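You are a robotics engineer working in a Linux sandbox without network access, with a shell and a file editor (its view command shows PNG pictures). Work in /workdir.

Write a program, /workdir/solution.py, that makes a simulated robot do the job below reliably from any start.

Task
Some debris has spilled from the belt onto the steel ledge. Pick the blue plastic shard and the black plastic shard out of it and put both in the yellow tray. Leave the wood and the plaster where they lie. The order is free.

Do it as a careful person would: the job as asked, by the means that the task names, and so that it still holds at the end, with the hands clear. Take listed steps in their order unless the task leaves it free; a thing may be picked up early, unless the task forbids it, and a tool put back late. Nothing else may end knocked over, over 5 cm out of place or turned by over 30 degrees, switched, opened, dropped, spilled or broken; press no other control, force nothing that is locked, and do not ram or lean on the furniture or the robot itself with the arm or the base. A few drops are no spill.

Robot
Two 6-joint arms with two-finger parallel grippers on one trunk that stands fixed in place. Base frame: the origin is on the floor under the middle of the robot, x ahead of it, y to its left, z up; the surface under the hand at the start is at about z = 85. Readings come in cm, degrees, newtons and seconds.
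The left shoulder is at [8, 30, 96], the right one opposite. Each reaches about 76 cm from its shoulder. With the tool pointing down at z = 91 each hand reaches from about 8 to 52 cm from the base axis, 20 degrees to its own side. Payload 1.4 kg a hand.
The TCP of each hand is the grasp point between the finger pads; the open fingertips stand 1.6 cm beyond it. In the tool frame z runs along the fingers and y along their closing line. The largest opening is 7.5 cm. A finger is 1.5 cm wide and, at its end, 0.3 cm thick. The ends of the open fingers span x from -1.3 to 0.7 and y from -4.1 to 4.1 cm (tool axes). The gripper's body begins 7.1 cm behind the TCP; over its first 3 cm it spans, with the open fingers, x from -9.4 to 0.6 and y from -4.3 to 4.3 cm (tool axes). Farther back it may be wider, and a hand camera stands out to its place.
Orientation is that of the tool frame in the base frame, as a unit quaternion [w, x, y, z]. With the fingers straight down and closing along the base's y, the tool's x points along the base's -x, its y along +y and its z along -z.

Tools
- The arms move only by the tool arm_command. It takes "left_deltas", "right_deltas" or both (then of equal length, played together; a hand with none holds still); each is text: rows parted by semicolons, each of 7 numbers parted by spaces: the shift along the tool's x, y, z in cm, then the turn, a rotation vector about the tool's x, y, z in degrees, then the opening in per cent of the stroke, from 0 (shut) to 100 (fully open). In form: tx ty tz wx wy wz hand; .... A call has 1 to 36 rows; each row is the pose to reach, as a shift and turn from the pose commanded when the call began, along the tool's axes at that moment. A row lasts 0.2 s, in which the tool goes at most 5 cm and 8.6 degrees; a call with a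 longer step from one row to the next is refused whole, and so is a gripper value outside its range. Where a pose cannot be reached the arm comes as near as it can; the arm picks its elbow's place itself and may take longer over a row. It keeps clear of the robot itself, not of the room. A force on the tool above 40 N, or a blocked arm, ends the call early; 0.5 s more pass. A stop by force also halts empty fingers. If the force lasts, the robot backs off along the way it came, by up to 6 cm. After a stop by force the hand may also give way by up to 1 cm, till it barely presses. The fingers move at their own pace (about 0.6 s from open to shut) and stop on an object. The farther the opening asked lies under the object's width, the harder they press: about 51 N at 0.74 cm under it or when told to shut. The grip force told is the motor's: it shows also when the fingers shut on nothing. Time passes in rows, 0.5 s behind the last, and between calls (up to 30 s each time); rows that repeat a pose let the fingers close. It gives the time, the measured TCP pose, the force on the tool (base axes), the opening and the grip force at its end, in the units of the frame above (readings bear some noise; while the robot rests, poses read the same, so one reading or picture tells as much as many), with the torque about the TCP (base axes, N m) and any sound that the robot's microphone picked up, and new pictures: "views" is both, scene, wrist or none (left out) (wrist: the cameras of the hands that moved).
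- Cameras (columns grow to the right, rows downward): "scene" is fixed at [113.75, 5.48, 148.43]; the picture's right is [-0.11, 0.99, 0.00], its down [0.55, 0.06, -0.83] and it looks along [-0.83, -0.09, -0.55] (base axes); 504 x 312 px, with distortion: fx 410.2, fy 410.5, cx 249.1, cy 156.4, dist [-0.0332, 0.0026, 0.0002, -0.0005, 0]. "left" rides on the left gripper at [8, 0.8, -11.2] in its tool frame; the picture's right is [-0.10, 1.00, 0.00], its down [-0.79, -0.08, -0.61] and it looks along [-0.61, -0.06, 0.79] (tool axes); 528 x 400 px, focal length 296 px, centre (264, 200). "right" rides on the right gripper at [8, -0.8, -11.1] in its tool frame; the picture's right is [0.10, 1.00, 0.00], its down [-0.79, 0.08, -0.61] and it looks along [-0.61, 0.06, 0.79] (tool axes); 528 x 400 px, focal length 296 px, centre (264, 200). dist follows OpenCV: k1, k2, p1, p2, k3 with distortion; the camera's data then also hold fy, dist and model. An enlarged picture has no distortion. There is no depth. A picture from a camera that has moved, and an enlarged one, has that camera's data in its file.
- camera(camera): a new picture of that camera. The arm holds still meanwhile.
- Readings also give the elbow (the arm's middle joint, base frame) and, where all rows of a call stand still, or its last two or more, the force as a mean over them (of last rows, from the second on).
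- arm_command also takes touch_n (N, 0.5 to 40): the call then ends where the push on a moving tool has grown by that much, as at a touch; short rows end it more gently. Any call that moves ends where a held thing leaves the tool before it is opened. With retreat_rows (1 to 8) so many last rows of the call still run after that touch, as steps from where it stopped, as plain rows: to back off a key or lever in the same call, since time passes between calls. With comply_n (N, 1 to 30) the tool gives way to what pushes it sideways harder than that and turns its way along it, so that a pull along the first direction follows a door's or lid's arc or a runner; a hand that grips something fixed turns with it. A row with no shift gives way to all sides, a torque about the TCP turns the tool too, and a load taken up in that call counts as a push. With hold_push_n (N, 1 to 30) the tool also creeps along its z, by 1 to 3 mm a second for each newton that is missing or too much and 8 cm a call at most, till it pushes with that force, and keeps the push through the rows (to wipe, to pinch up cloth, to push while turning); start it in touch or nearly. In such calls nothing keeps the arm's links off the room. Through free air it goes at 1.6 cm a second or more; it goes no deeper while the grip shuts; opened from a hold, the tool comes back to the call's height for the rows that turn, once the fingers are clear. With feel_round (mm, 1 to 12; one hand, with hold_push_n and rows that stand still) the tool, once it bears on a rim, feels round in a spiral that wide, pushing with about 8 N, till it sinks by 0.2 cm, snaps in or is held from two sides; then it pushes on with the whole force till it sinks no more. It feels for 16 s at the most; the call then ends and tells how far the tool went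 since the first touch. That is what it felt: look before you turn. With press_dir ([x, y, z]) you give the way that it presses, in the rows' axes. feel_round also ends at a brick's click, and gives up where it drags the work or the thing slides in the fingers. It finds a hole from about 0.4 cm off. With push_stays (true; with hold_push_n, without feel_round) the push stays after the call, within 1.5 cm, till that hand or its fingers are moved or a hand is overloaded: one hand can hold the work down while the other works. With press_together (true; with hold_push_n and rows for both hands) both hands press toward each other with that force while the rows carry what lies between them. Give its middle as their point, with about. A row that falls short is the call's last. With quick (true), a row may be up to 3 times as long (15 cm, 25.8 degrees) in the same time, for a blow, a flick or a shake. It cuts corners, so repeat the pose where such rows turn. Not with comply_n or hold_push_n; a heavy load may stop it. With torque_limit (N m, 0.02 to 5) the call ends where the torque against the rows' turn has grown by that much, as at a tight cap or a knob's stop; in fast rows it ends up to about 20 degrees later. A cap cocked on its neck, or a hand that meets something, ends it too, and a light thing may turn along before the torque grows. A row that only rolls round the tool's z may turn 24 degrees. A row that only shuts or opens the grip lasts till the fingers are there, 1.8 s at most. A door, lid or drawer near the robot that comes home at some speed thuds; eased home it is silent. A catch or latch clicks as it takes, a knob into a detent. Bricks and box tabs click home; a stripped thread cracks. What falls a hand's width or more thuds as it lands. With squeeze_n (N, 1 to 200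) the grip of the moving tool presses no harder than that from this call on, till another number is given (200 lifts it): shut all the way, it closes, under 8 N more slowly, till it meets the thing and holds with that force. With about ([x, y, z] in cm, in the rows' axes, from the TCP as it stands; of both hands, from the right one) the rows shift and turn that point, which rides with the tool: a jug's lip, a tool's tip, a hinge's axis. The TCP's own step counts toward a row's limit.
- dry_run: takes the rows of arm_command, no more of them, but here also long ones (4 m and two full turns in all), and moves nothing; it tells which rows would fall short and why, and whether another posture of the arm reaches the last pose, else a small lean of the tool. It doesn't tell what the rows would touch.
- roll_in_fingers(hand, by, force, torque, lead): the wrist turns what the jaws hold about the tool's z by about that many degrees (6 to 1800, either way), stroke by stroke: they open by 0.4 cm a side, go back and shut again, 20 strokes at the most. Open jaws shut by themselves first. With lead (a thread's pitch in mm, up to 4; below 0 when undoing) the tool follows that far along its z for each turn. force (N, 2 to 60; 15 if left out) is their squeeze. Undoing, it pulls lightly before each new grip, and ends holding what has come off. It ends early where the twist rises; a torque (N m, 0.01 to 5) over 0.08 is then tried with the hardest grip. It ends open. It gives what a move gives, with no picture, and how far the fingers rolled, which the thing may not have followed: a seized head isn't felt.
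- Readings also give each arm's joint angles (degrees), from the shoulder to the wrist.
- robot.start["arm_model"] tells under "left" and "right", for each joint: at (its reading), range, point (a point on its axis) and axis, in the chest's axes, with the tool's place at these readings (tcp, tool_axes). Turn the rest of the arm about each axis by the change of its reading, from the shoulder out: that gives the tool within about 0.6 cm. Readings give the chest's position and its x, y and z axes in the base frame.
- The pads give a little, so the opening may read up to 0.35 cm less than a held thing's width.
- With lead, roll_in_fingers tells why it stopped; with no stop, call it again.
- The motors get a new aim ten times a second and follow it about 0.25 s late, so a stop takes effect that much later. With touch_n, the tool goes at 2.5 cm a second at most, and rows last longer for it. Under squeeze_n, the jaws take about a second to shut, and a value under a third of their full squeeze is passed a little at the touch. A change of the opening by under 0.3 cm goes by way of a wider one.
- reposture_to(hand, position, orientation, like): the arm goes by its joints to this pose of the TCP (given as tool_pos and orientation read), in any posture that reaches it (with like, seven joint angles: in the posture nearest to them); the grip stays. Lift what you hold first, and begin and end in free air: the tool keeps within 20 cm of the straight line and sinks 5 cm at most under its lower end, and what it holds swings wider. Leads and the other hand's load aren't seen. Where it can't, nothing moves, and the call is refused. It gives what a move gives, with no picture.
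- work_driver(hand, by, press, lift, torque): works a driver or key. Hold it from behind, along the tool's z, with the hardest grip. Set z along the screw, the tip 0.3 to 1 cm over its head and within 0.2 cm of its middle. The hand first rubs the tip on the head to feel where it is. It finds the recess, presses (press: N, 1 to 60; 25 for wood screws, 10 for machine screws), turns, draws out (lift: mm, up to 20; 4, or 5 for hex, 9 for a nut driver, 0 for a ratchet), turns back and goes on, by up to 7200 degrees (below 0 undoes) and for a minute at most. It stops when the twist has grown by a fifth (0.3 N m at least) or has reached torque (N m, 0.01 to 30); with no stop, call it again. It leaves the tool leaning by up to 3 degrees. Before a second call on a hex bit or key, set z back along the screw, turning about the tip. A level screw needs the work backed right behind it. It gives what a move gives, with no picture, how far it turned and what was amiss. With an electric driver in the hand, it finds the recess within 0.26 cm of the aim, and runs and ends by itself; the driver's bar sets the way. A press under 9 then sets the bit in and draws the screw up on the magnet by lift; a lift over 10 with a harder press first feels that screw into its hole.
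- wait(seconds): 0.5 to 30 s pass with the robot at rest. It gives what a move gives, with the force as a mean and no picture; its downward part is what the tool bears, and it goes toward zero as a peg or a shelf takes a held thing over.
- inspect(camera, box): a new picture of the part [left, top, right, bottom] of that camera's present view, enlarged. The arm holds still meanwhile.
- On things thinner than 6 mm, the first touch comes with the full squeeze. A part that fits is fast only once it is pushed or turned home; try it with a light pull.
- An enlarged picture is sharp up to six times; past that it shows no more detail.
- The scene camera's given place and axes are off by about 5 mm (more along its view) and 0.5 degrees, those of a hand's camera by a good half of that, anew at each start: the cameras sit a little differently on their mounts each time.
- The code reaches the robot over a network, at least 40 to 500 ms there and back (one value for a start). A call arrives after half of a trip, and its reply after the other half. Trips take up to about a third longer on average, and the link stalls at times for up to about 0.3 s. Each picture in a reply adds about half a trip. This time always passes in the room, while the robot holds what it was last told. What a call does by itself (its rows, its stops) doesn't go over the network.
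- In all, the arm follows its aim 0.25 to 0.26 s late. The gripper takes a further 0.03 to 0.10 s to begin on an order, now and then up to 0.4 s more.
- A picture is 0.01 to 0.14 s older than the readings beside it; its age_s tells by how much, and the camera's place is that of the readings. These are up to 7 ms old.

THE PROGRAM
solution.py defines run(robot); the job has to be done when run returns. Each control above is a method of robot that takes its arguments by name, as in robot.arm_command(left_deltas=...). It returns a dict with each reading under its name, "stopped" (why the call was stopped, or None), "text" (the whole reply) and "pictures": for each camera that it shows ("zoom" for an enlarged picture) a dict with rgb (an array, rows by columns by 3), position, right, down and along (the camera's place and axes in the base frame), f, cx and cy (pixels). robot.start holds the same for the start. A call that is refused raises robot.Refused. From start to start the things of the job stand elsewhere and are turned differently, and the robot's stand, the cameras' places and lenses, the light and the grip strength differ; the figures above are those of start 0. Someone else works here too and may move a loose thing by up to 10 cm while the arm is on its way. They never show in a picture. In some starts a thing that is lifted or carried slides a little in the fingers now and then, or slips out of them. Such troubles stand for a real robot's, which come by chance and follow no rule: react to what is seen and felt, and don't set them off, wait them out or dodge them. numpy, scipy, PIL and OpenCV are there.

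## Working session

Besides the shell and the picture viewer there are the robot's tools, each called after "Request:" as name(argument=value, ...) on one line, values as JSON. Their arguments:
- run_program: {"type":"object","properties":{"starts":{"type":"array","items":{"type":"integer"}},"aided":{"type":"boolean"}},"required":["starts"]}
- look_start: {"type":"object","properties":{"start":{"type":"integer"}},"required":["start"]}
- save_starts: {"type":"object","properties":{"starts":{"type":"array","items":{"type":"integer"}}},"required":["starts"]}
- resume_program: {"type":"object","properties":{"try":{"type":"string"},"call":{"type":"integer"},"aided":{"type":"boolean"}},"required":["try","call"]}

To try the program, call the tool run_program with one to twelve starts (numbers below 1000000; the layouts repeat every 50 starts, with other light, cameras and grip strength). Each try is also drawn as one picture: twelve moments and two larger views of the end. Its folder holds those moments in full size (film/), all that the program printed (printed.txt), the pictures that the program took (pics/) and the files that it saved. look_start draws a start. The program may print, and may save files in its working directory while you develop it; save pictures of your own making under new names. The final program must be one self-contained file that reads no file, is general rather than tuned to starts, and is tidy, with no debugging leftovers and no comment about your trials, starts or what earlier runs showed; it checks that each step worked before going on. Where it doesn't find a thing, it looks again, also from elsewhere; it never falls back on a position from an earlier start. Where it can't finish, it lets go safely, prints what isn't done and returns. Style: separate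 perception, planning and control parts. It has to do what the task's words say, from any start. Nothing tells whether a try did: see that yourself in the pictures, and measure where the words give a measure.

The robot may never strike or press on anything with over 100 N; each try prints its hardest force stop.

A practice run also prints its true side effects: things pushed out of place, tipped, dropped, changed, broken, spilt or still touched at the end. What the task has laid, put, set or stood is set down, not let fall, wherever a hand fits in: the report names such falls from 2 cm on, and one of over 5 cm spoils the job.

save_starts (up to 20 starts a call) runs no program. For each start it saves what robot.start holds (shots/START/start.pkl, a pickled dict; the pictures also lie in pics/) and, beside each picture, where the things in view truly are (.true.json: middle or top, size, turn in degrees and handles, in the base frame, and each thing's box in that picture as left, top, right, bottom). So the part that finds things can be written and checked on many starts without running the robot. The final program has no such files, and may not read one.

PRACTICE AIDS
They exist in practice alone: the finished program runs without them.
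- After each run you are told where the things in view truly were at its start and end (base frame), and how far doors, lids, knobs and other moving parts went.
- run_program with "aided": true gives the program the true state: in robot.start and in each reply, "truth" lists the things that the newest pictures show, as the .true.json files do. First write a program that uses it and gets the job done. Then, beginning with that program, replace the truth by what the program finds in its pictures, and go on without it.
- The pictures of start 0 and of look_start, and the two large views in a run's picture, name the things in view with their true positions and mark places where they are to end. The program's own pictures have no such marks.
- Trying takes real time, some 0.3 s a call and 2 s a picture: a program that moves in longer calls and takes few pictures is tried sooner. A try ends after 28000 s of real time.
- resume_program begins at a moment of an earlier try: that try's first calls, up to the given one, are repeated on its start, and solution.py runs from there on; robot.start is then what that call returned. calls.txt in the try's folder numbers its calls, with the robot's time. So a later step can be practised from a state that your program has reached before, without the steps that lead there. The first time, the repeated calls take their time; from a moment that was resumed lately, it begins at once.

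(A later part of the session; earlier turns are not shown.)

```bash
cd /workdir && cat src/40_plan*
```

```text
# ================================================================================== planning

TRAVEL_Z = LEDGE_Z + TRAY_HEIGHT + 3.5          # height of the fingertips over the tray
ABOVE = 3.5                                     # the last and first way at a thing is upright
PITCHES = (0, 8, 16, 24, 30, 35, 40, -10, -18, -25)
PARK = (33, 42, 104, 0, 10)                     # x, y, z, yaw and pitch of the left hand
SURVEYS = ([(35, 40, 104, 0, 10), (35, 22, 104, 0, 10), (46, 30, 102, 0, 10)],
           [(50, 24, 101, -45, 20), (40, 48, 102, 0, 10), (29, 30, 102, 0, 5)],
           [(50, 8, 101, 0, 20), (52, 40, 101, 0, 25), (29, 10, 102, 0, 5)])
IN_VIEW = np.array([1.8, 0.0, 9.9])             # seen whole above the fingers (tool frame)
CAMERA = np.array([8.0, 0.0, -11.2])


def station(hand, x, y, z, yaw, pitch):
    """A pose given for the left hand, mirrored for the right one."""
    return Pose(np.array([x, SIDES[hand] * y, z], float), tool_axes(SIDES[hand] * yaw, pitch))


def leant(axes, direction, angle):
    """Tool axes leant so that fingers that pointed down point toward this level direction."""
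    return turn(angle * np.cross(unit(direction), UP)) @ axes if angle else axes


def shortfall(value, wanted):
    return np.maximum(np.subtract(wanted, value), 0)


def bite(polygon, yaw, offset):
    """How fingers that close across this yaw meet a polygon, offset from its middle.

    Gives the point between them, the width, the wedge angle that would squeeze the polygon out,
    and the angle by which closing would turn it.
    """
    middle = centroid(polygon)
    local = (polygon - middle) @ spin(yaw)
    stations = offset + TIP_HALF_WIDTH * np.linspace(-0.8, 0.8, 3)
    a, b = local, np.roll(local, -1, axis=0)
    with np.errstate(divide="ignore", invalid="ignore"):
        share = (stations[:, None] - a[:, 0]) / (b[:, 0] - a[:, 0])
        crossings = a[:, 1] + share * (b[:, 1] - a[:, 1])
    crossed = (share >= 0) & (share <= 1)
    if not crossed.any(axis=1).all():
        return None
    sides = np.array([np.where(crossed, crossings, np.inf).min(axis=1),
                      np.where(crossed, crossings, -np.inf).max(axis=1)])
    slopes = np.degrees(np.arctan(np.diff(sides) / np.diff(stations)))
    bend = np.abs(np.diff(slopes)).min() / 2    # between two corners the polygon has no rest
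    low, high = sides[0].min(), sides[1].max()
    wedge, skew = abs(np.diff(slopes.mean(axis=1))[0]) / 2, abs(slopes.mean()) + bend
    return middle + spin(yaw) @ [offset, (low + high) / 2], high - low, wedge, skew


@dataclass(frozen=True)
class Grasp:
    """Where the fingertips come down, and how wide they stand."""
    pose: Pose
    width: float
    opening: float
    cost: float
    yaw: float
    pitch: float


class Planner:
    """Chooses poses and routes for one arm that are within reach and clear of the tray."""

    def __init__(self, chain, tray):
        self.chain, self.tray = chain, tray

    def gaps(self, places, frames, points):
        """For each pose, how near the points (tool frame) come to the tray and to the debris."""
        cloud = places[:, None] + points @ frames.transpose(0, 2, 1)
        over_debris = cloud[..., 2].min(axis=1) - LEDGE_Z - DEBRIS_HEIGHT
        if self.tray is None:
            return np.full(len(places), np.inf), over_debris
        return self.tray.clearance(cloud).min(axis=1), over_debris

    def strain(self, poses, points, rise=ABOVE):
        """Cost of coming down to each pose: infinite out of reach or on the tray's walls."""
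        gap = self.gaps(np.array([p.position for p in poses]), np.array([p.axes for p in poses]),
                        points)[0]
        room = np.where(gap > 0.3, np.inf, -1)
        for height in {rise, 0}:
            if len(left := np.flatnonzero(room > 2)):
                reach = self.chain.inverse([poses[k].shifted(height * UP) for k in left])[1]
                room[left] = np.minimum(room[left], reach)
        cost = 0.25 * shortfall(room, 7) ** 2 + 4 * shortfall(gap, 1.8) ** 2
        return np.where(room > 2, cost, np.inf)

    def views(self, target, yaws=range(-90, 91, 30)):
        """Poses that show the target's surroundings steeply and past the tray, best first."""
        poses, costs = [], []
        for yaw, pitch, farther in product(yaws, (-10, 0, 10, 20, 30, 40), (0, 3, 6)):
            axes = tool_axes(yaw, pitch)
            sight = axes @ (IN_VIEW - CAMERA)
            pose = Pose(target - axes @ IN_VIEW - farther * unit(sight), axes)
            rays = np.linspace(circle(target, 4.5) + UP / 2, pose.place(CAMERA), 30)
            hidden = 0 if self.tray is None else (self.tray.clearance(rays) < 0).any(axis=0).mean()
            slant = np.degrees(np.arccos(-unit(sight)[2]))
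            poses.append(pose)
            costs.append(0.2 * slant + 0.015 * abs(yaw) + 0.3 * farther + 25 * hidden)
        costs = costs + self.strain(poses, hand_points(0), rise=0)
        return [poses[k] for k in np.argsort(costs) if np.isfinite(costs[k])]

    def grasps(self, bites, surface, margin, clutter, pitch_costs=0):
        """The best grasp for each of the bites (cost, yaw, point, width), best first."""
        grasps = []
        for cost, yaw, point, width in sorted(bites, key=lambda entry: entry[0]):
            if len(grasps) > 5 and cost > min(grasp.cost for grasp in grasps):
                break
            opening = round(width + 2 * margin, 1)
            poses = [Pose.with_tip(at_height(point, surface), tool_axes(yaw, pitch))
                     for pitch in PITCHES]
            costs = cost + self.strain(poses, hand_points(opening)) + pitch_costs
            costs += 0.004 * np.square(PITCHES) + 0.1 * shortfall(PITCHES, 0)
            best = np.argmin(costs)
            if np.isfinite(costs[best]):
                cost = costs[best] + crowding(poses[best], opening, clutter)
                grasps.append(Grasp(poses[best], width, opening, cost, yaw, PITCHES[best]))
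        return sorted(grasps, key=lambda grasp: grasp.cost)

    def shard_grasps(self, shard):
        """Grasps across the shard, near its middle, with the fingertips on the ground."""
        bites = []
        for yaw in range(-150, 151, 6):
            for offset in np.linspace(-0.35, 0.35, 11) * shard.kind.length:
                if met := bite(shard.outline, yaw, offset):
                    point, width, wedge, skew = met
                    if width < STROKE - 1.8 and wedge < 22 and skew < 45:
                        cost = 0.03 * wedge ** 2 + 0.012 * skew ** 2 + offset ** 2 + 0.01 * abs(yaw)
                        bites.append((cost, yaw, point, width))
        pitches = np.array([pitch for _, pitch, _ in self.tray_spots] or PITCHES)
        relean = np.abs(pitches - np.array(PITCHES)[:, None]).min(axis=1)
        return self.grasps(bites, shard.level, 0.9, shard.clutter, 0.5 * relean)

    def wood_grasps(self, shard):
        """Grasps of the wood in which a finger stands on the shard, so that this stays below."""
        bites = []
        for yaw in range(-150, 151, 5):
            here = []
            for offset in np.linspace(-0.4, 0.4, 9):
                if met := bite(shard.wood, yaw, offset):
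                    point, width, wedge, skew = met
                    fingers = point + np.outer([1, -1], spin(yaw)[:, 1]) * (width / 2 + 0.7)
                    footing = -polygon_distance(shard.outline, fingers).min()
                    if footing > 0 and wedge < 25 and skew < 28:
                        cost = 0.03 * wedge ** 2 + 0.07 * skew ** 2 + 8 * offset ** 2
                        cost += 30 * shortfall(footing, 0.4) + 0.01 * abs(yaw)
                        here.append((cost, yaw, point, width))
            bites += sorted(here, key=lambda entry: entry[0])[:2]
        top = shard.level + shard.kind.thickness
        return self.grasps(bites, top, 0.6, shard.clutter)

    def wood_rest(self, shard, grasp):
        """The shortest level shift that takes the held wood clear of the shard, or None."""
        shifts = np.array([reach * spin(angle)[0] for reach in np.arange(1.0, 3.5, 0.2)
                           for angle in range(0, 360, 15)])
        outlines = shard.wood + shifts[:, None]
        gap = np.minimum(polygon_distance(shard.outline, outlines).min(axis=1),
                         polygon_distance(shard.wood, shard.outline - shifts[:, None]).min(axis=1))
        shifts, outlines, gap = shifts[gap > 0.6], outlines[gap > 0.6], gap[gap > 0.6]
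        if not len(shifts):
            return None
        poses = [grasp.pose.shifted(at_height(shift, -shard.kind.thickness)) for shift in shifts]
        costs = 6 * np.linalg.norm(shifts, axis=1) + 12 * shortfall(gap, 1.1)
        costs += self.strain(poses, hand_points(grasp.opening))
        costs += [crowding(pose, grasp.opening, shard.clutter)
                  + 20 * shortfall(polygon_distance(outline, shard.clutter).min(initial=9), 0.4)
                  for pose, outline in zip(poses, outlines)]
        return shifts[np.argmin(costs)] if np.isfinite(costs.min()) else None

    @cached_property
    def tray_spots(self):
        """Poses with the fingertips on the tray's floor, each with its cost and pitch.

        A far tray calls for the hand to be turned aside and leant outward.
        """
        tips = [at_height(self.tray.centre + spin(self.tray.yaw) @ spot, TRAY_FLOOR_Z)
                for spot in product(np.linspace(-11, 11, 7), np.linspace(-6.5, 6.5, 4))]
        usable = []
        for turns, leans in (((0, 30, -30, 60, -60), (0,)), ((70, -70, 100, -100), (0, 10, 20))):
            spots = []
            for tip, turned, lean, pitch in product(tips, turns, leans, (-10, 0, 8, 16, 24, 32, 40)):
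                outward = at_height(tip - self.chain.points[0], 0)
                yaw = round(np.degrees(np.arctan2(outward[1], outward[0]))) + turned
                pose = Pose.with_tip(tip, leant(tool_axes(yaw, pitch), outward, lean))
                cost = 0.02 * abs(turned) + 0.3 * lean + 0.05 * np.linalg.norm(outward)
                spots.append((cost, pitch, pose))
            strain = self.strain([pose for *_, pose in spots], hand_points(4.0))
            usable += [(cost + more, *rest) for (cost, *rest), more in zip(spots, strain) if more < 4]
            if len(usable) > 40:
                break
        return usable

    def tray_place(self, grasp, load, others):
        """The best pose that lays the load (tool frame) in the tray, apart from the others."""
        def total(spot):
            cost, pitch, pose = spot
            laid = pose.place(load)
            apart = np.linalg.norm(laid[:, None, :2] - others, axis=-1).min(initial=20)
            return (cost + 0.5 * abs(pitch - grasp.pitch) + shortfall(apart, 5) ** 2
                    + 2 * shortfall(self.tray.inside(laid).min(), 3.5) ** 2)

        if not self.tray_spots:
            raise Setback("no place in the tray is within reach")
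        return min(self.tray_spots, key=total)[2]

    def raised(self, pose):
        """A few poses at travel height over this one, leant outward if need be, nearest first."""
        outward = unit(at_height(pose.tip - self.chain.points[0], 0))
        tips = [at_height(pose.tip, max(pose.tip[2], TRAVEL_Z)) - inward * outward
                for inward in (0, 3, 7, 12)] + [pose.tip + 4 * UP]
        leans = (0, 8, 16, 26)
        poses = [Pose.with_tip(tip, leant(pose.axes, outward, lean)) for tip in tips for lean in leans]
        usable = self.chain.inverse(poses)[1].reshape(len(tips), -1) > 2.5
        return [poses[k * len(leans) + row.argmax()] for k, row in enumerate(usable) if row.any()]

    def route(self, start, goal, points, park):
        """Joint angles of the corners of a clear way from the posture `start` to the pose `goal`."""
        here = Pose(*(part[0] for part in self.chain.forward(start[None])[:2]))
        angles, room = self.chain.inverse([goal, park, *self.raised(here), *self.raised(goal)])
        if room[0] < 0:
            raise Setback("a pose is out of reach")
        nodes = np.r_[[start], angles]
        first, second = np.triu_indices(len(nodes), 1)
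        ways = np.linspace(nodes[first], nodes[second], 20, axis=1)
        places, frames, _, _ = self.chain.forward(ways.reshape(-1, 6))
        gaps = np.minimum(*self.gaps(places, frames, points)).reshape(len(first), -1)
        length = np.abs(nodes[first] - nodes[second]).max(axis=1)
        cost = 3 + length * (1 + 3 * (shortfall(gaps, 3) ** 2).mean(axis=1))
        least = min(0.8, gaps[0, 0], gaps[0, -1]) - 0.15
        graph = np.zeros((len(nodes),) * 2)
        graph[first, second] = np.where(gaps.min(axis=1) > least, cost, 0)
        before = dijkstra(graph, directed=False, indices=1, return_predecessors=True)[1]
        if before[0] < 0:
            raise Setback("there is no clear way past the tray")
        corners = [0]
        while corners[-1] != 1:
            corners.append(before[corners[-1]])
        return nodes[corners]


def crowding(pose, opening, clutter):
    """Cost of the hand's lowest parts coming near the clutter."""
    points = pose.place(hand_points(opening))
    low = points[points[:, 2] < pose.tip[2] + DEBRIS_HEIGHT + 0.2, :2]
    return 40 * shortfall(np.linalg.norm(low[:, None] - clutter, axis=-1).min(initial=9), 0.6)
```

```bash
cd /workdir && cat src/20_picture* src/30_tray* src/38_eyes*
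```

```text
# ================================================================================ perception

@dataclass(frozen=True)
class Picture:
    """An undistorted picture and its camera. Pixel (0, 0) is the first pixel's middle."""
    camera: str
    rgb: np.ndarray
    position: np.ndarray
    axes: np.ndarray            # columns: right, down, along
    focal: float
    centre: np.ndarray
    pivot: np.ndarray           # the point about which the camera's pose may be off
    hinges: np.ndarray          # rows: the axes about which it may be off
    hidden: np.ndarray = None   # pixels that the robot may cover

    @staticmethod
    def read(camera, data):
        rgb = np.ascontiguousarray(data["rgb"], np.uint8)
        focal, centre = float(data["f"]), np.array([data["cx"], data["cy"]]) - 0.5
        if np.any(data.get("dist", 0)):
            lens = np.array([[focal, 0, centre[0]], [0, focal, centre[1]], [0, 0, 1]])
            rgb = cv2.undistort(rgb, lens, np.array(data["dist"], float))
        axes = turn(turn_vector(np.array([data["right"], data["down"], data["along"]]).T))
        position = np.array(data["position"], float)
        return Picture(camera, rgb, position, axes, focal, centre, position, np.eye(3))

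    def corrected(self, error):
        """The same picture, its camera turned about the hinges and shifted."""
        rotation = turn(error[:3] @ self.hinges)
        pivot = self.pivot + error[3:]
        return replace(self, position=pivot + rotation @ (self.position - self.pivot),
                       axes=rotation @ self.axes, pivot=pivot)

    def depth(self, points):
        return (points - self.position) @ self.axes[:, 2]

    def project(self, points):
        local = (points - self.position) @ self.axes
        return self.centre + self.focal * local[..., :2] / np.maximum(local[..., 2:], 0.5)

    def on_level(self, pixels, z):
        """Where the pixels' rays meet the level z, as x and y."""
        rays = at_height((pixels - self.centre) / self.focal, 1.0) @ self.axes.T
        reach = (z - self.position[2]) / np.minimum(rays[..., 2:], -0.02)
        return self.position[:2] + reach * rays[..., :2]

    def covering(self, solids, margin):
        """Mask of the pixels that show any of these convex solids."""
        mask = np.zeros(self.rgb.shape[:2], np.uint8)
        for solid in solids:
            if self.depth(solid).max() > 2:
                cv2.fillConvexPoly(mask, np.int32(hull(self.project(solid)).round()), 1)
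        return grown(mask, margin)

    def smooth(self):
        return cv2.GaussianBlur(np.float32(self.rgb), (0, 0), 0.7)


class TopView:
    """A picture laid out on a level, as if seen from above; columns run along x."""

    def __init__(self, picture, corners, z, step):
        self.corner, self.step = np.array(corners[0], float), step
        grid = np.stack(np.meshgrid(*(np.arange(a, b, step) for a, b in zip(*corners))), axis=-1)
        pixels = np.float32(picture.project(at_height(grid, z)))
        self.rgb = cv2.remap(picture.smooth(), pixels, None, cv2.INTER_LINEAR)
        self.seen = cv2.remap(np.float32(~picture.hidden), pixels, None, cv2.INTER_LINEAR) > 0.99
        self.seen &= picture.depth(at_height(grid, z)) > 2

    def places(self, cells):
        return self.corner + self.step * cells

    def places_of(self, mask):
        return self.places(np.argwhere(mask)[:, ::-1])

    def mask_of(self, polygon, margin=0.0):
        mask = np.zeros(self.seen.shape, np.uint8)
        cv2.fillPoly(mask, [np.int32(((polygon - self.corner) / self.step).round())], 1)
        if margin < 0:
            return ~grown(mask == 0, -margin / self.step)
        return grown(mask, margin / self.step)


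def disc(radius):
    return cv2.getStructuringElement(cv2.MORPH_ELLIPSE, (2 * round(radius) + 1,) * 2)


def grown(mask, radius):
    return cv2.distanceTransform(np.uint8(mask == 0), cv2.DIST_L2, 5) <= radius


def opened(mask, radius):
    return cv2.morphologyEx(np.uint8(mask), cv2.MORPH_OPEN, disc(radius)) > 0


def contours(mask):
    """The outer borders of a mask's blobs, largest first."""
    found = cv2.findContours(np.uint8(mask), cv2.RETR_EXTERNAL, cv2.CHAIN_APPROX_NONE)[0]
    return [c[:, 0] for c in sorted(found, key=cv2.contourArea, reverse=True)]


def in_the_open(border, seen):
    """Which points of a border lie neither at the robot nor at the picture's edge."""
    blocked = grown(np.pad(~seen, 1, constant_values=True), 3)[1:-1, 1:-1]
    return ~blocked[border[:, 1], border[:, 0]]


def around(point, reach):
    return point[:2] - reach, point[:2] + reach


def is_yellow(rgb):
    red, green, blue = np.moveaxis(rgb, -1, 0)
    return (blue < 0.55 * green) & (green > 0.64 * red) & (green < 1.03 * red) & (red > 40)


def blueness(rgb):
    return (rgb[..., 2] - rgb[..., :2].mean(axis=-1)) / (rgb.mean(axis=-1) + 10)


def fingertip_offset(picture, pose, opening):
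    """The shift of a hand's camera (tool frame) that puts the fingertips where it shows them.

    Gives None unless they stand out against a bright ground.
    """
    corner = pose.place(TIP + [TIP_HALF_WIDTH, 0, 0])
    expected = picture.project(corner)
    if opening > 0.1 or np.abs(expected - picture.centre).max() > 80 or picture.focal > 400:
        return None
    left, top = np.int32(expected - [30, 22])
    window = picture.smooth()[top:top + 45, left:left + 61].max(axis=-1)
    ground, finger = np.median(window[:6]), np.percentile(window, 5)
    dark = contours(window < (ground + finger) / 2)
    if not dark or finger > 0.55 * ground or window[:6].min() < 0.75 * ground:
        return None
    first = dark[0][:, 1].min()
    end = dark[0][dark[0][:, 1] <= first + 2]
    if np.ptp(end[:, 0]) > 18 or dark[0][:, 1].max() < len(window) - 1:
        return None
    found = np.array([left + (end[:, 0].min() + end[:, 0].max()) / 2, top + first - 0.5])
    shift = picture.axes[:, :2] @ (expected - found) * picture.depth(corner) / picture.focal
    return shift @ pose.axes


def tray_border(picture):
    """Pixels along the tray's own outline, or None if the picture shows too little of it."""
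    def plausible(border):
        middle = picture.on_level(border.mean(axis=0), LEDGE_Z + TRAY_HEIGHT / 2)
        return (area(border) > 300 and np.all(middle > WORK_AREA[0] - 15)
                and np.all(middle < WORK_AREA[1] + 15))

    borders = [b for b in contours(opened(is_yellow(picture.smooth()), 2)) if plausible(b)]
    if not borders or area(borders[0]) < (8 * picture.focal / picture_range(picture)) ** 2:
        return None
    border = np.concatenate([b for b in borders if area(b) > 0.15 * area(borders[0])])
    outermost = polygon_distance(hull(border), border) > -2
    border = border[outermost & in_the_open(border, ~picture.hidden)]
    if len(border) < 40:
        return None
    return border[np.linspace(0, len(border) - 1, min(len(border), 70)).astype(int)].astype(float)


def picture_range(picture):
    """A generous guess of the camera's distance from the things on the ledge."""
    return max(50.0, np.linalg.norm(at_height(WORK_AREA.mean(axis=0), LEDGE_Z) - picture.position))


def tray_misfit(solids, picture, border):
    """By how many pixels the border's points lie outside the tray's outline."""
    distances = [np.full(len(border), 300.0)]
    for solid in solids:
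        ahead = solid[picture.depth(solid) > 1]
        if len(ahead) > 2:
            distances.append(polygon_distance(hull(picture.project(ahead)), border))
    return np.min(distances, axis=0) + 1.0      # the border's pixels lie just within the yellow


class Tracker:
    """Estimates the tray's pose together with the pose errors of the three cameras.

    The state holds the tray's x, y and yaw, and six numbers a camera. Each picture may also be
    a little off by itself.
    """
    SLOTS = {"scene": slice(3, 9), "left": slice(9, 15), "right": slice(15, 21)}
    UNKNOWN_TRAY = [30.0, 30.0, 90.0]
    SCENE_SPREAD, SCENE_WOBBLE = np.repeat([0.5, 0.7], 3), np.repeat([0.03, 0.05], 3)
    HAND_SPREAD, HAND_WOBBLE = np.repeat([3.5, 0.5], 3), np.repeat([0.7, 0.4], 3)

    def __init__(self):
        self.found = False
        self.state = np.zeros(21)
        self.wobble = {camera: np.zeros(6) for camera in self.SLOTS}
        self.spread = np.diag(np.r_[self.UNKNOWN_TRAY, self.SCENE_SPREAD,
                                    self.HAND_SPREAD, self.HAND_SPREAD] ** 2)

    @property
    def tray(self):
        return Tray(self.state[:2].copy(), self.state[2]) if self.found else None

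    def error(self, camera):
        """The camera's pose error at the place of its newest picture."""
        return self.state[self.SLOTS[camera]] + self.wobble[camera]

    def update(self, pictures):
        """Takes in pictures of one moment."""
        self.wobble.update((picture.camera, np.zeros(6)) for picture in pictures)
        sightings = [(p, b) for p in pictures if (b := tray_border(p)) is not None]
        if not sightings:
            return
        fits = [self.fit(sightings, self.state, self.spread)] if self.found else []
        if not fits or fits[0][1] < 0.75:
            loose = self.spread.copy()
            loose[:3] = loose[:, :3] = 0
            loose[:3, :3] = np.diag(self.UNKNOWN_TRAY) ** 2
            for guess in self.guesses(sightings):
                cost, *rest = self.fit(sightings, np.r_[guess, self.state[3:]], loose)
                fits.append((cost + 15, *rest))         # the tray is seldom moved
        _, agreement, state, spread = min(fits, key=lambda fit: fit[0])
        if agreement > 0.55:
            self.found, self.state, self.spread = True, state[:21], spread[:21, :21]
            self.wobble.update(zip((p.camera for p, _ in sightings), state[21:].reshape(-1, 6)))

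    def guesses(self, sightings):
        """The likeliest tray poses, by the outline's fit over a coarse set of them."""
        views = [(p.corrected(self.error(p.camera)), b) for p, b in sightings]
        picture, border = max(views, key=lambda view: view[0].camera == "scene")
        middle = centroid(hull(picture.on_level(border, LEDGE_Z + TRAY_HEIGHT / 2)))
        poses = [np.r_[middle + [x, y], yaw] for x in (-6, 0, 6) for y in (-6, 0, 6)
                 for yaw in range(0, 180, 20)]

        def misfit(pose):
            solids = Tray(pose[:2], pose[2]).solids()
            return sum(np.abs(tray_misfit(solids, p, b)).mean() * picture_range(p)
                       for p, b in views)

        best = sorted(poses, key=misfit)[:2]
        return best + [best[0] + [0, 0, 90]] + ([self.state[:3]] if self.found else [])

    def fit(self, sightings, prior, spread):
        """Robust Gauss-Newton. Gives cost, share of fitting points, new state and its spread."""
        size = len(prior)
        wobble = [self.SCENE_WOBBLE if p.camera == "scene" else self.HAND_WOBBLE
                  for p, _ in sightings]
        belief = np.diag(np.r_[np.zeros(size), np.concatenate(wobble) ** -2.0])
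        belief[:size, :size] = np.linalg.inv(spread)
        prior = np.r_[prior, np.zeros(6 * len(sightings))]
        state = prior.copy()
        for tolerance in (60, 40, 25, 15, 10, 6, 4, 2.5, 1.5, 1.5, 1.5):
            normal, slope = belief.copy(), belief @ (state - prior)
            cost, shares = (state - prior) @ slope, []
            solids = [Tray(pose[:2], pose[2]).solids()
                      for pose in state[:3] + np.r_[np.zeros((1, 3)), 0.01 * np.eye(3)]]
            for k, (picture, border) in enumerate(sightings):
                shared, own = self.SLOTS[picture.camera], slice(size + 6 * k, size + 6 * k + 6)
                error = state[shared] + state[own]
                view = picture.corrected(error)
                misfit = tray_misfit(solids[0], view, border)
                gain = np.zeros((len(state), len(border)))
                gain[:3] = [(tray_misfit(s, view, border) - misfit) / 0.01 for s in solids[1:]]
                gain[shared] = gain[own] = [
                    (tray_misfit(solids[0], picture.corrected(error + step), border) - misfit)
                    / 0.01 for step in 0.01 * np.eye(6)]
                weight = 1 / (tolerance ** 2 + misfit ** 2)
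                normal += gain @ (gain * weight).T
                slope += gain @ (weight * misfit)
                cost += np.log1p(np.minimum(np.abs(misfit) / tolerance, 10) ** 2).sum()
                shares.append(np.mean(np.abs(misfit) < 2.5))
            state = state - np.linalg.solve(normal, slope)
        return cost, np.mean(shares), state, np.linalg.inv(normal)


class Eyes:
    """Turns the robot's replies into calibrated pictures, and keeps track of the tray."""

    def __init__(self, chains):
        self.chains = chains
        self.tracker = Tracker()
        self.mount_shifts = {hand: [] for hand in chains}

    @property
    def tray(self):
        return self.tracker.tray

    def pictures(self, reply, calibrate):
        """The reply's pictures by camera. With calibrate they also update tray and arm models."""
        pictures = [self.prepared(Picture.read(camera, data), reply)
                    for camera, data in reply["pictures"].items()]
        if calibrate:
            self.tracker.update(pictures)
            for hand, chain in self.chains.items():
                chain.error = self.tracker.error(hand)
        return {p.camera: p.corrected(self.tracker.error(p.camera)) for p in pictures}

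    def enlarged(self, reply, hand, zoom):
        """The picture of an enlarged part of a hand's view, with the readings of `reply`."""
        return self.pictures({**reply, "pictures": {hand: zoom["pictures"]["zoom"]}}, False)[hand]

    def prepared(self, picture, reply):
        """The picture with the robot masked out and a hand's camera placed on its mount."""
        solids, margin = [], 5
        for hand, chain in self.chains.items():
            pose, opening = tool_reading(reply, hand), reply[f"{hand}_width"]
            _, _, joints, axes = chain.as_read(joint_reading(reply, hand)[None, chain.live])
            parts = pose.place(hand_parts(opening).reshape(-1, 8, 3))
            if hand != picture.camera:
                ball = 4.5 * np.r_[np.eye(3), -np.eye(3)]
                solids += [*parts, *(np.r_[a + ball, b + ball] for a, b in pairwise(joints[0]))]
                continue
            solids += list(parts[:-3])          # all but the wrist and the camera itself
            picture = replace(picture, pivot=pose.position, hinges=axes[0, 3:])
            shifts = self.mount_shifts[hand]
            if (shift := fingertip_offset(picture, pose, opening)) is not None:
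                shifts.append(shift)
            if shifts:
                shift = pose.axes @ np.median(shifts, axis=0)
                picture = replace(picture, position=picture.position + shift)
            else:
                margin = 12
        return replace(picture, hidden=picture.covering(solids, margin))


def tool_reading(reply, hand):
    w, x, y, z = reply[f"{hand}_orientation"]
    return Pose(np.array(reply[f"{hand}_tool_pos"], float),
                Rotation.from_quat([x, y, z, w]).as_matrix())


def joint_reading(reply, hand):
    return np.array(reply[f"{hand}_joint angles"], float)
```

```bash
cd /workdir && cat src/35_shards* dev/wrap.py dev/rl.py dev/ed.py dev/build.sh
```

```text
@dataclass(frozen=True)
class Sighting:
    """A shard as seen: its footprint, the level it lies on and what lies on and near it."""
    kind: Kind
    outline: np.ndarray
    level: float
    doubt: float = 0.0
    wood: np.ndarray = None
    clutter: np.ndarray = None

    @property
    def middle(self):
        return centroid(self.outline)

    def moved(self, move):
        """The sighting after a move of its points; the clutter goes along."""
        return replace(self, outline=move(self.outline), clutter=move(self.clutter),
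                       wood=None if self.wood is None else move(self.wood))


def shard_mask(view, kind):
    if kind.colour == "blue":
        mask = blueness(view.rgb) > 0.13
    else:
        light = view.rgb.max(axis=-1)
        size = np.ones((int(4.5 / view.step) | 1,) * 2, np.uint8)
        ground = cv2.morphologyEx(np.where(view.seen, light, 0), cv2.MORPH_CLOSE, size)
        mask = light < 0.58 * ground
    return opened(mask & view.seen, 0.12 / view.step)


def has_colour(view, blob, kind):
    """Whether a blob is of the shard's colour. Black takes on a little of the ground's tint,
    whereas dark wood is brown by itself."""
    core = view.mask_of(blob, -0.15)
    if not core.any():
        return False
    tint = blueness(view.rgb[core])
    if kind.colour == "blue":
        return np.median(tint) > 0.25
    ground = np.median(blueness(view.rgb[view.mask_of(blob, 1.0) & ~view.mask_of(blob, 0.3)]))
    return np.percentile(tint, 35) > 0.35 * ground - 0.13 and np.median(tint) < 0.25


def sharp_edges(view):
    """Mask of the edges of things, without those of soft shadows."""
    light = cv2.GaussianBlur(np.log(view.rgb + 15), (0, 0), 0.06 / view.step)
    slope = np.hypot(*np.gradient(light, view.step, axis=(0, 1))).max(axis=-1)
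    return (slope > 0.75) & ~grown(~view.seen, 0.25 / view.step)


def footprint(picture, silhouette, level, thickness):
    """The ground plan of a flat thing, from its silhouette on the level half-way up it."""
    pixels = picture.project(at_height(silhouette, level + thickness / 2))
    low, high = (np.float32(hull(picture.on_level(pixels, z))) for z in (level, level + thickness))
    size, both = cv2.intersectConvexConvex(low, high)
    return hull(both[:, 0]) if size > 0.3 * area(silhouette) else silhouette


def ground_doubt(view, rough, body, ring, kind):
    """How unlike plain ground a blob's surroundings are; None if they rule a shard out."""
    light = view.rgb.max(axis=-1)
    yellow = is_yellow(view.rgb)
    ground = ring & (yellow if yellow[ring].mean() > 0.8 else ~grown(yellow, 0.3 / view.step))
    if not ground.any():
        return None
    dim, bright = np.percentile(light[ground], [15, 85])
    if kind.colour == "black" and np.median(light[body]) > 0.48 * dim:
        return None
    if rough[ground].mean() > 0.3 or dim < 0.4 * bright:
        return None
    return 5 * rough[ground].mean() + 2 * (1 - dim / bright)


def find_shards(picture, kind, corners, level, step):
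    """All wholly visible blobs of the shard's colour and size that lie on plain ground."""
    view = TopView(picture, corners, level + kind.thickness / 2, step)
    rough = sharp_edges(view)
    sightings = []
    for border in contours(shard_mask(view, kind)):
        if area(border) * step ** 2 < 0.3 * kind.length * kind.width:
            break
        silhouette = hull(view.places(border))
        outline = footprint(picture, silhouette, level, kind.thickness)
        misfit = np.abs(np.array(extent(outline)) - [kind.length, kind.width])
        if np.any(misfit > [0.3 * kind.length, 1.3]) or in_the_open(border, view.seen).mean() < 0.97:
            continue
        body = view.mask_of(view.places(border))
        ring = view.mask_of(silhouette, 2.0) & ~view.mask_of(silhouette, 0.8) & view.seen
        if ring.any() and has_colour(view, view.places(border), kind):
            doubt = ground_doubt(view, rough, body, ring, kind)
            if doubt is not None:
                sightings.append(Sighting(kind, outline, level, doubt + misfit.sum()))
    return sorted(sightings, key=lambda sighting: sighting.doubt)


def wood_mask(view, shard):
    """Where the view is warmer in tint than the ground round the shard, but not yellow."""
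    ring = view.mask_of(shard.outline, 1.5) & ~view.mask_of(shard.outline, 0.6) & view.seen
    warm = blueness(view.rgb) < np.median(blueness(view.rgb[ring])) - 0.05
    return warm & view.seen & ~grown(is_yellow(view.rgb), 0.3 / view.step)


def find_wood(picture, shard):
    """The outline of a small piece of wood that lies on the shard, or None."""
    top = shard.level + shard.kind.thickness
    view = TopView(picture, around(shard.middle, 7), top + WOOD_THICKNESS, 0.02)
    light = view.rgb.max(axis=-1)
    over = view.mask_of(shard.outline, -0.15)
    wood = opened(wood_mask(view, shard) & (light > np.median(light[over])), 3)
    for border in contours(wood):
        outline = view.places(border)
        overlap = (view.mask_of(outline) & over).sum() * view.step ** 2
        if area(outline) > 0.6 and overlap > 0.1 and extent(outline)[0] < 5:
            return hull(outline)
    return None


def find_clutter(picture, shard):
    """Points on the borders of whatever lies round the shard, but for the tray and for dust."""
    view = TopView(picture, around(shard.middle, 12), shard.level + 0.3, 0.05)
    by_tray = grown(opened(is_yellow(view.rgb), 10), 2.5 / view.step)   # its shadow is sharp
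    things = (sharp_edges(view) | opened(wood_mask(view, shard), 4)) & ~by_tray
    things &= ~view.mask_of(shard.outline, 0.4 + 0.6 * shard.kind.thickness)
    if shard.wood is not None:
        things &= ~view.mask_of(shard.wood, 0.7)
    borders = [b[::4] for b in contours(things) if extent(b)[0] * view.step > 1.1]
    return view.places(np.concatenate(borders)) if borders else np.zeros((0, 2))


def best_supported(sightings):
    """The few places with the most and the least doubtful sightings, best first."""
    places = []
    while sightings and len(places) < 3:
        middles = np.array([sighting.middle for sighting in sightings])
        weights = np.array([1 / (0.5 + sighting.doubt) ** 2 for sighting in sightings])
        near = np.linalg.norm(middles[:, None] - middles, axis=-1) < 3
        group = near[np.argmax(near @ weights)]
        places.append(np.average(middles[group], axis=0, weights=weights[group]))
        sightings = [sighting for sighting, taken in zip(sightings, group) if not taken]
    return places


def study(picture, enlarged, shard):
    """The shard with the wood on it and the clutter round it."""
    sharper = find_shards(enlarged, shard.kind, around(shard.middle, 7), shard.level, 0.03)
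    shard = sharper[0] if sharper else shard
    shard = replace(shard, wood=find_wood(enlarged, shard))
    return replace(shard, clutter=find_clutter(picture, shard))


def refind(picture, shard):
    """Fits the known outline to what the fingers leave in view.

    Gives the small move that takes the outline there, as a function, or None if it has gone.
    """
    kind, middle = shard.kind, shard.middle
    view = TopView(picture, around(middle, 8), shard.level + kind.thickness / 2, 0.04)
    near = view.mask_of(shard.outline, 1.5)
    blobs = [b for b in contours(shard_mask(view, kind))
             if area(b) * view.step ** 2 > 0.15 and near[b[:, 1], b[:, 0]].mean() > 0.8
             and has_colour(view, view.places(b), kind)]
    if not blobs:
        return None
    cells = np.concatenate(blobs)
    cells = cells[(polygon_distance(hull(cells), cells) > -2) & in_the_open(cells, view.seen)]
    if len(cells) * view.step < 0.5 * kind.length:
        return None
    border = view.places(cells[::3])
    faces = [picture.project(at_height(shard.outline, shard.level + z)) for z in (0, kind.thickness)]
    silhouette = hull(picture.on_level(np.concatenate(faces), shard.level + kind.thickness / 2))

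    def misfit(guess):
        shift, angle, scale = guess[:2], guess[2], guess[3]
        back = (border - middle - shift) @ spin(angle) / (1 + scale) + middle
        return np.r_[polygon_distance(silhouette, back), guess * [0.05, 0.05, 0.004, 3]]

    guess = np.zeros(4)
    for loss, tolerance in (("soft_l1", 0.3), ("cauchy", 0.06)):
        guess = least_squares(misfit, guess, loss=loss, f_scale=tolerance,
                              x_scale=[1, 1, 15, 0.3]).x
    if np.mean(np.abs(misfit(guess)[:-4]) < 0.15) < 0.6 or abs(guess[2]) > 12:
        return None
    return lambda points: (points - middle) @ spin(guess[2]).T + middle + guess[:2]




# ---- development logging (not part of the final program)
import pickle as _pickle, time as _time, traceback as _tb
_LOG = []
def _plain(v):
    if hasattr(v, '__dataclass_fields__'): return {'_c': type(v).__name__, **{k: _plain(getattr(v, k)) for k in v.__dataclass_fields__}}
    if isinstance(v, (list, tuple)): return [_plain(x) for x in v]
    if callable(v): return np.array([v(np.array(p, float)) for p in ((0, 0), (1, 0))])
    return v
class _Proxy:
    def __init__(s, r): s._r = r; s.start = r.start; s.Refused = r.Refused; s.n = 0; _LOG.append(('call', 'start', {}, dict(r.start), 0))
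    def __getattr__(s, n):
        import inspect
        def f(**k):
            o = getattr(s._r, n)(**k); s.n += 1
            where = '<'.join(fr.function for fr in inspect.stack(0)[2:6] if fr.function not in ('g', 'run'))
            _LOG.append(('call', where, k, dict(o), s.n)); return o
        return f
def _spy(name, keep=lambda a: a):
    f = globals()[name]
    def g(*a, **k):
        r = f(*a, **k); _LOG.append((name, _plain(keep(a)), _plain(r))); return r
    globals()[name] = g
for _n in ('refind', 'study'): _spy(_n)
_spy('best_supported')
def _spym(cls, name, what):
    f = getattr(cls, name)
    def g(s, *a, **k):
        _LOG.append(('>' + name, _plain(what(s, *a)))); return f(s, *a, **k)
    setattr(cls, name, g)
_spym(Job, 'home_in', lambda s, arm, shard, grasp: [arm.hand, shard, grasp, s.eyes.tracker.state.copy()])
_spym(Arm, 'steer', lambda s, t: [t, s.pose])
_spym(Arm, 'play', lambda s, aims: [s.hand, aims[-1], s.chain.error.copy()])
_spym(Arm, 'grip', lambda s, *a: [s.pose])
_run = run
_print = print
def print(*a):
    _LOG.append(('print', ' '.join(map(str, a)))); _print(*a)
def run(robot):
    t = _time.process_time()
    try: _run(_Proxy(robot))
    except Exception: print(_tb.format_exc())
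    _LOG.append(('cpu', _time.process_time() - t))
    _pickle.dump(_LOG, open('log.pkl', 'wb'))
# read a run log:  rl.py RUN [from to]
exec(''.join(open(f).read() for f in sorted(__import__('glob').glob('/workdir/src/[0-4]*.py'))))
import sys,pickle,glob,json,time
sys.path.insert(0,'/workdir/dev'); from logm import montage
np.set_printoptions(suppress=True,linewidth=200,legacy='1.25')
C={'Pose':Pose,'Picture':Picture,'Sighting':Sighting,'Kind':Kind,'Grasp':Grasp,'Tray':Tray}
def un(v):
    if isinstance(v,dict) and '_c' in v: return C[v['_c']](**{k:un(x) for k,x in v.items() if k!='_c'}) if v['_c'] in C else v
    if isinstance(v,list): return [un(x) for x in v]
    return v
def load(r):
    r=r if '/' in r else glob.glob(f'/workdir/runs/{r}')[0]
    return [tuple(un(x) for x in e) for e in pickle.load(open(r+'/log.pkl','rb'))]
def truths(o):
    T={}
    for t in o.get('truth',[]):
        if t['name']=='plastic tray': T['tray']=t
        if t['name']=='plastic shard' and t['size'][0] in(7.9,4.5): T['blue' if t['size'][0]>6 else 'black']=t
        if t['name']=='pine splinter' and t['size'][0]==2.7: T['wood']=t
    return T
def asmove(m): return None if m is None else (lambda p:m[0]+p@np.array([m[1]-m[0],(m[1]-m[0])[::-1]*[-1,1]]))
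def drawn(p,sh,move=None):
    im=p.rgb[...,::-1].copy(); im=np.uint8(np.clip(im*1.25,0,255))
    cv2.drawContours(im,[c[:,None] for c in contours(p.hidden)],-1,(0,200,200),1)
    if sh is not None:
        if move is not None: sh=sh.moved(move)
        for poly,z,col in((sh.outline,sh.kind.thickness,(0,255,0)),(sh.wood,sh.kind.thickness+.2,(0,0,255))):
            if poly is not None: cv2.polylines(im,[np.int32(p.project(at_height(poly,sh.level+z)).round())],True,col,1)
        for q in p.project(at_height(sh.clutter,sh.level+.3)): cv2.circle(im,np.int32(q),1,(255,0,255))
    return im
_seen={}
def changed(o):
    s=''
    for k,t in truths(o).items():
        v=f"{k}{t['centre']}{t['yaw']:.0f}"+(f" tilt{t['tilt']}" if t.get('tilt') else '')
        if _seen.get(k)!=v: s+=' '+v; _seen[k]=v
    return s
if __name__=='__main__':
    L=load(sys.argv[1]); lo,hi=(map(int,sys.argv[2:4]) if len(sys.argv)>3 and sys.argv[2][0]!='-' else (0,9999)); n=0; ims=[]; ch={h:Chain(L[0][3],h) for h in SIDES}
    for e in L:
        if e[0]=='call': n=e[4]
        if not lo<=n<=hi: 
            if e[0]=='>play': h,aim,err=e[1]
            continue
        if e[0]=='>play': h,aim,err=e[1]
        elif e[0]=='call' and n and '-q' not in sys.argv or e[0]=='call' and n and (e[3].get('stopped') or 'grip' in e[1] or 'set_fingers<set_down' in e[1]):
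            o=e[3]
            if 'left_width' not in o: continue
            ch[h].error=err; r=tool_reading(o,h); P=ch[h].true_pose(r,joint_reading(o,h)[ch[h].live])
            print(n,f"{o['clock']:.0f}s",e[1][:28],h[0],'tip',P.tip.round(2),'lag',(r.tip-aim.tip).round(2),turn_vector(r.axes@aim.axes.T).round(1),'w',o[h+'_width'],'F',o[h+'_force'][2],o['stopped'] or '','OOR' if 'out of reach' in o['text'] else '',changed(o))
        elif e[0]=='study':
            sh=e[2]; print('   study',sh.kind.colour,None if sh is None else (sh.middle.round(2),np.round(extent(sh.outline),1),round(sh.doubt,1),sh.wood is not None)); ims.append(drawn(e[1][0],sh)); ims.append(drawn(e[1][1],sh)); cv2.putText(ims[-1],str(n),(5,20),0,.7,(0,0,255),2)
        elif e[0]=='refind':
            p,sh=e[1]; m=asmove(e[2]); print('   refind',None if m is None else ((m(sh.middle)-sh.middle).round(2),round(np.degrees(np.arctan2(*(e[2][1]-e[2][0])[::-1])),1))); ims.append(drawn(p,sh,m)); cv2.putText(ims[-1],str(n),(5,20),0,.7,(0,0,255),2)
        elif e[0]=='>home_in': g=e[1][2]; print('   GRASP',g.pose.tip.round(2),'yaw',g.yaw,'pitch',g.pitch,'w',round(g.width,2),'cost',round(g.cost,1),'state',e[1][3].round(1)[[0,1,2,9,10,11,12,13,14,15,16,17,18,19,20]])
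        elif e[0]=='best_supported': print('   leads',[p.round(1) for p in e[2]],len(e[1][0]))
        elif e[0] in('print','cpu'): print('  ',e)
    if ims: montage(ims[:12],'/workdir/dev/m1.png',3)
def sub(f,a,b):
    f='/workdir/src/'+f
    s=open(f).read(); assert s.count(a)==1,(f,s.count(a),a); open(f,'w').write(s.replace(a,b))
def between(f,a,b,new):
    f='/workdir/src/'+f
    s=open(f).read(); i=s.index(a); j=s.index(b,i) if b else len(s); open(f,'w').write(s[:i]+new+s[j:])
#!/bin/bash
cd /workdir; cat src/*.py > solution.py
[ "$1" = final ] || cat dev/wrap.py >> solution.py
python3 -c "import ast;ast.parse(open('solution.py').read())" && wc -l solution.py
```

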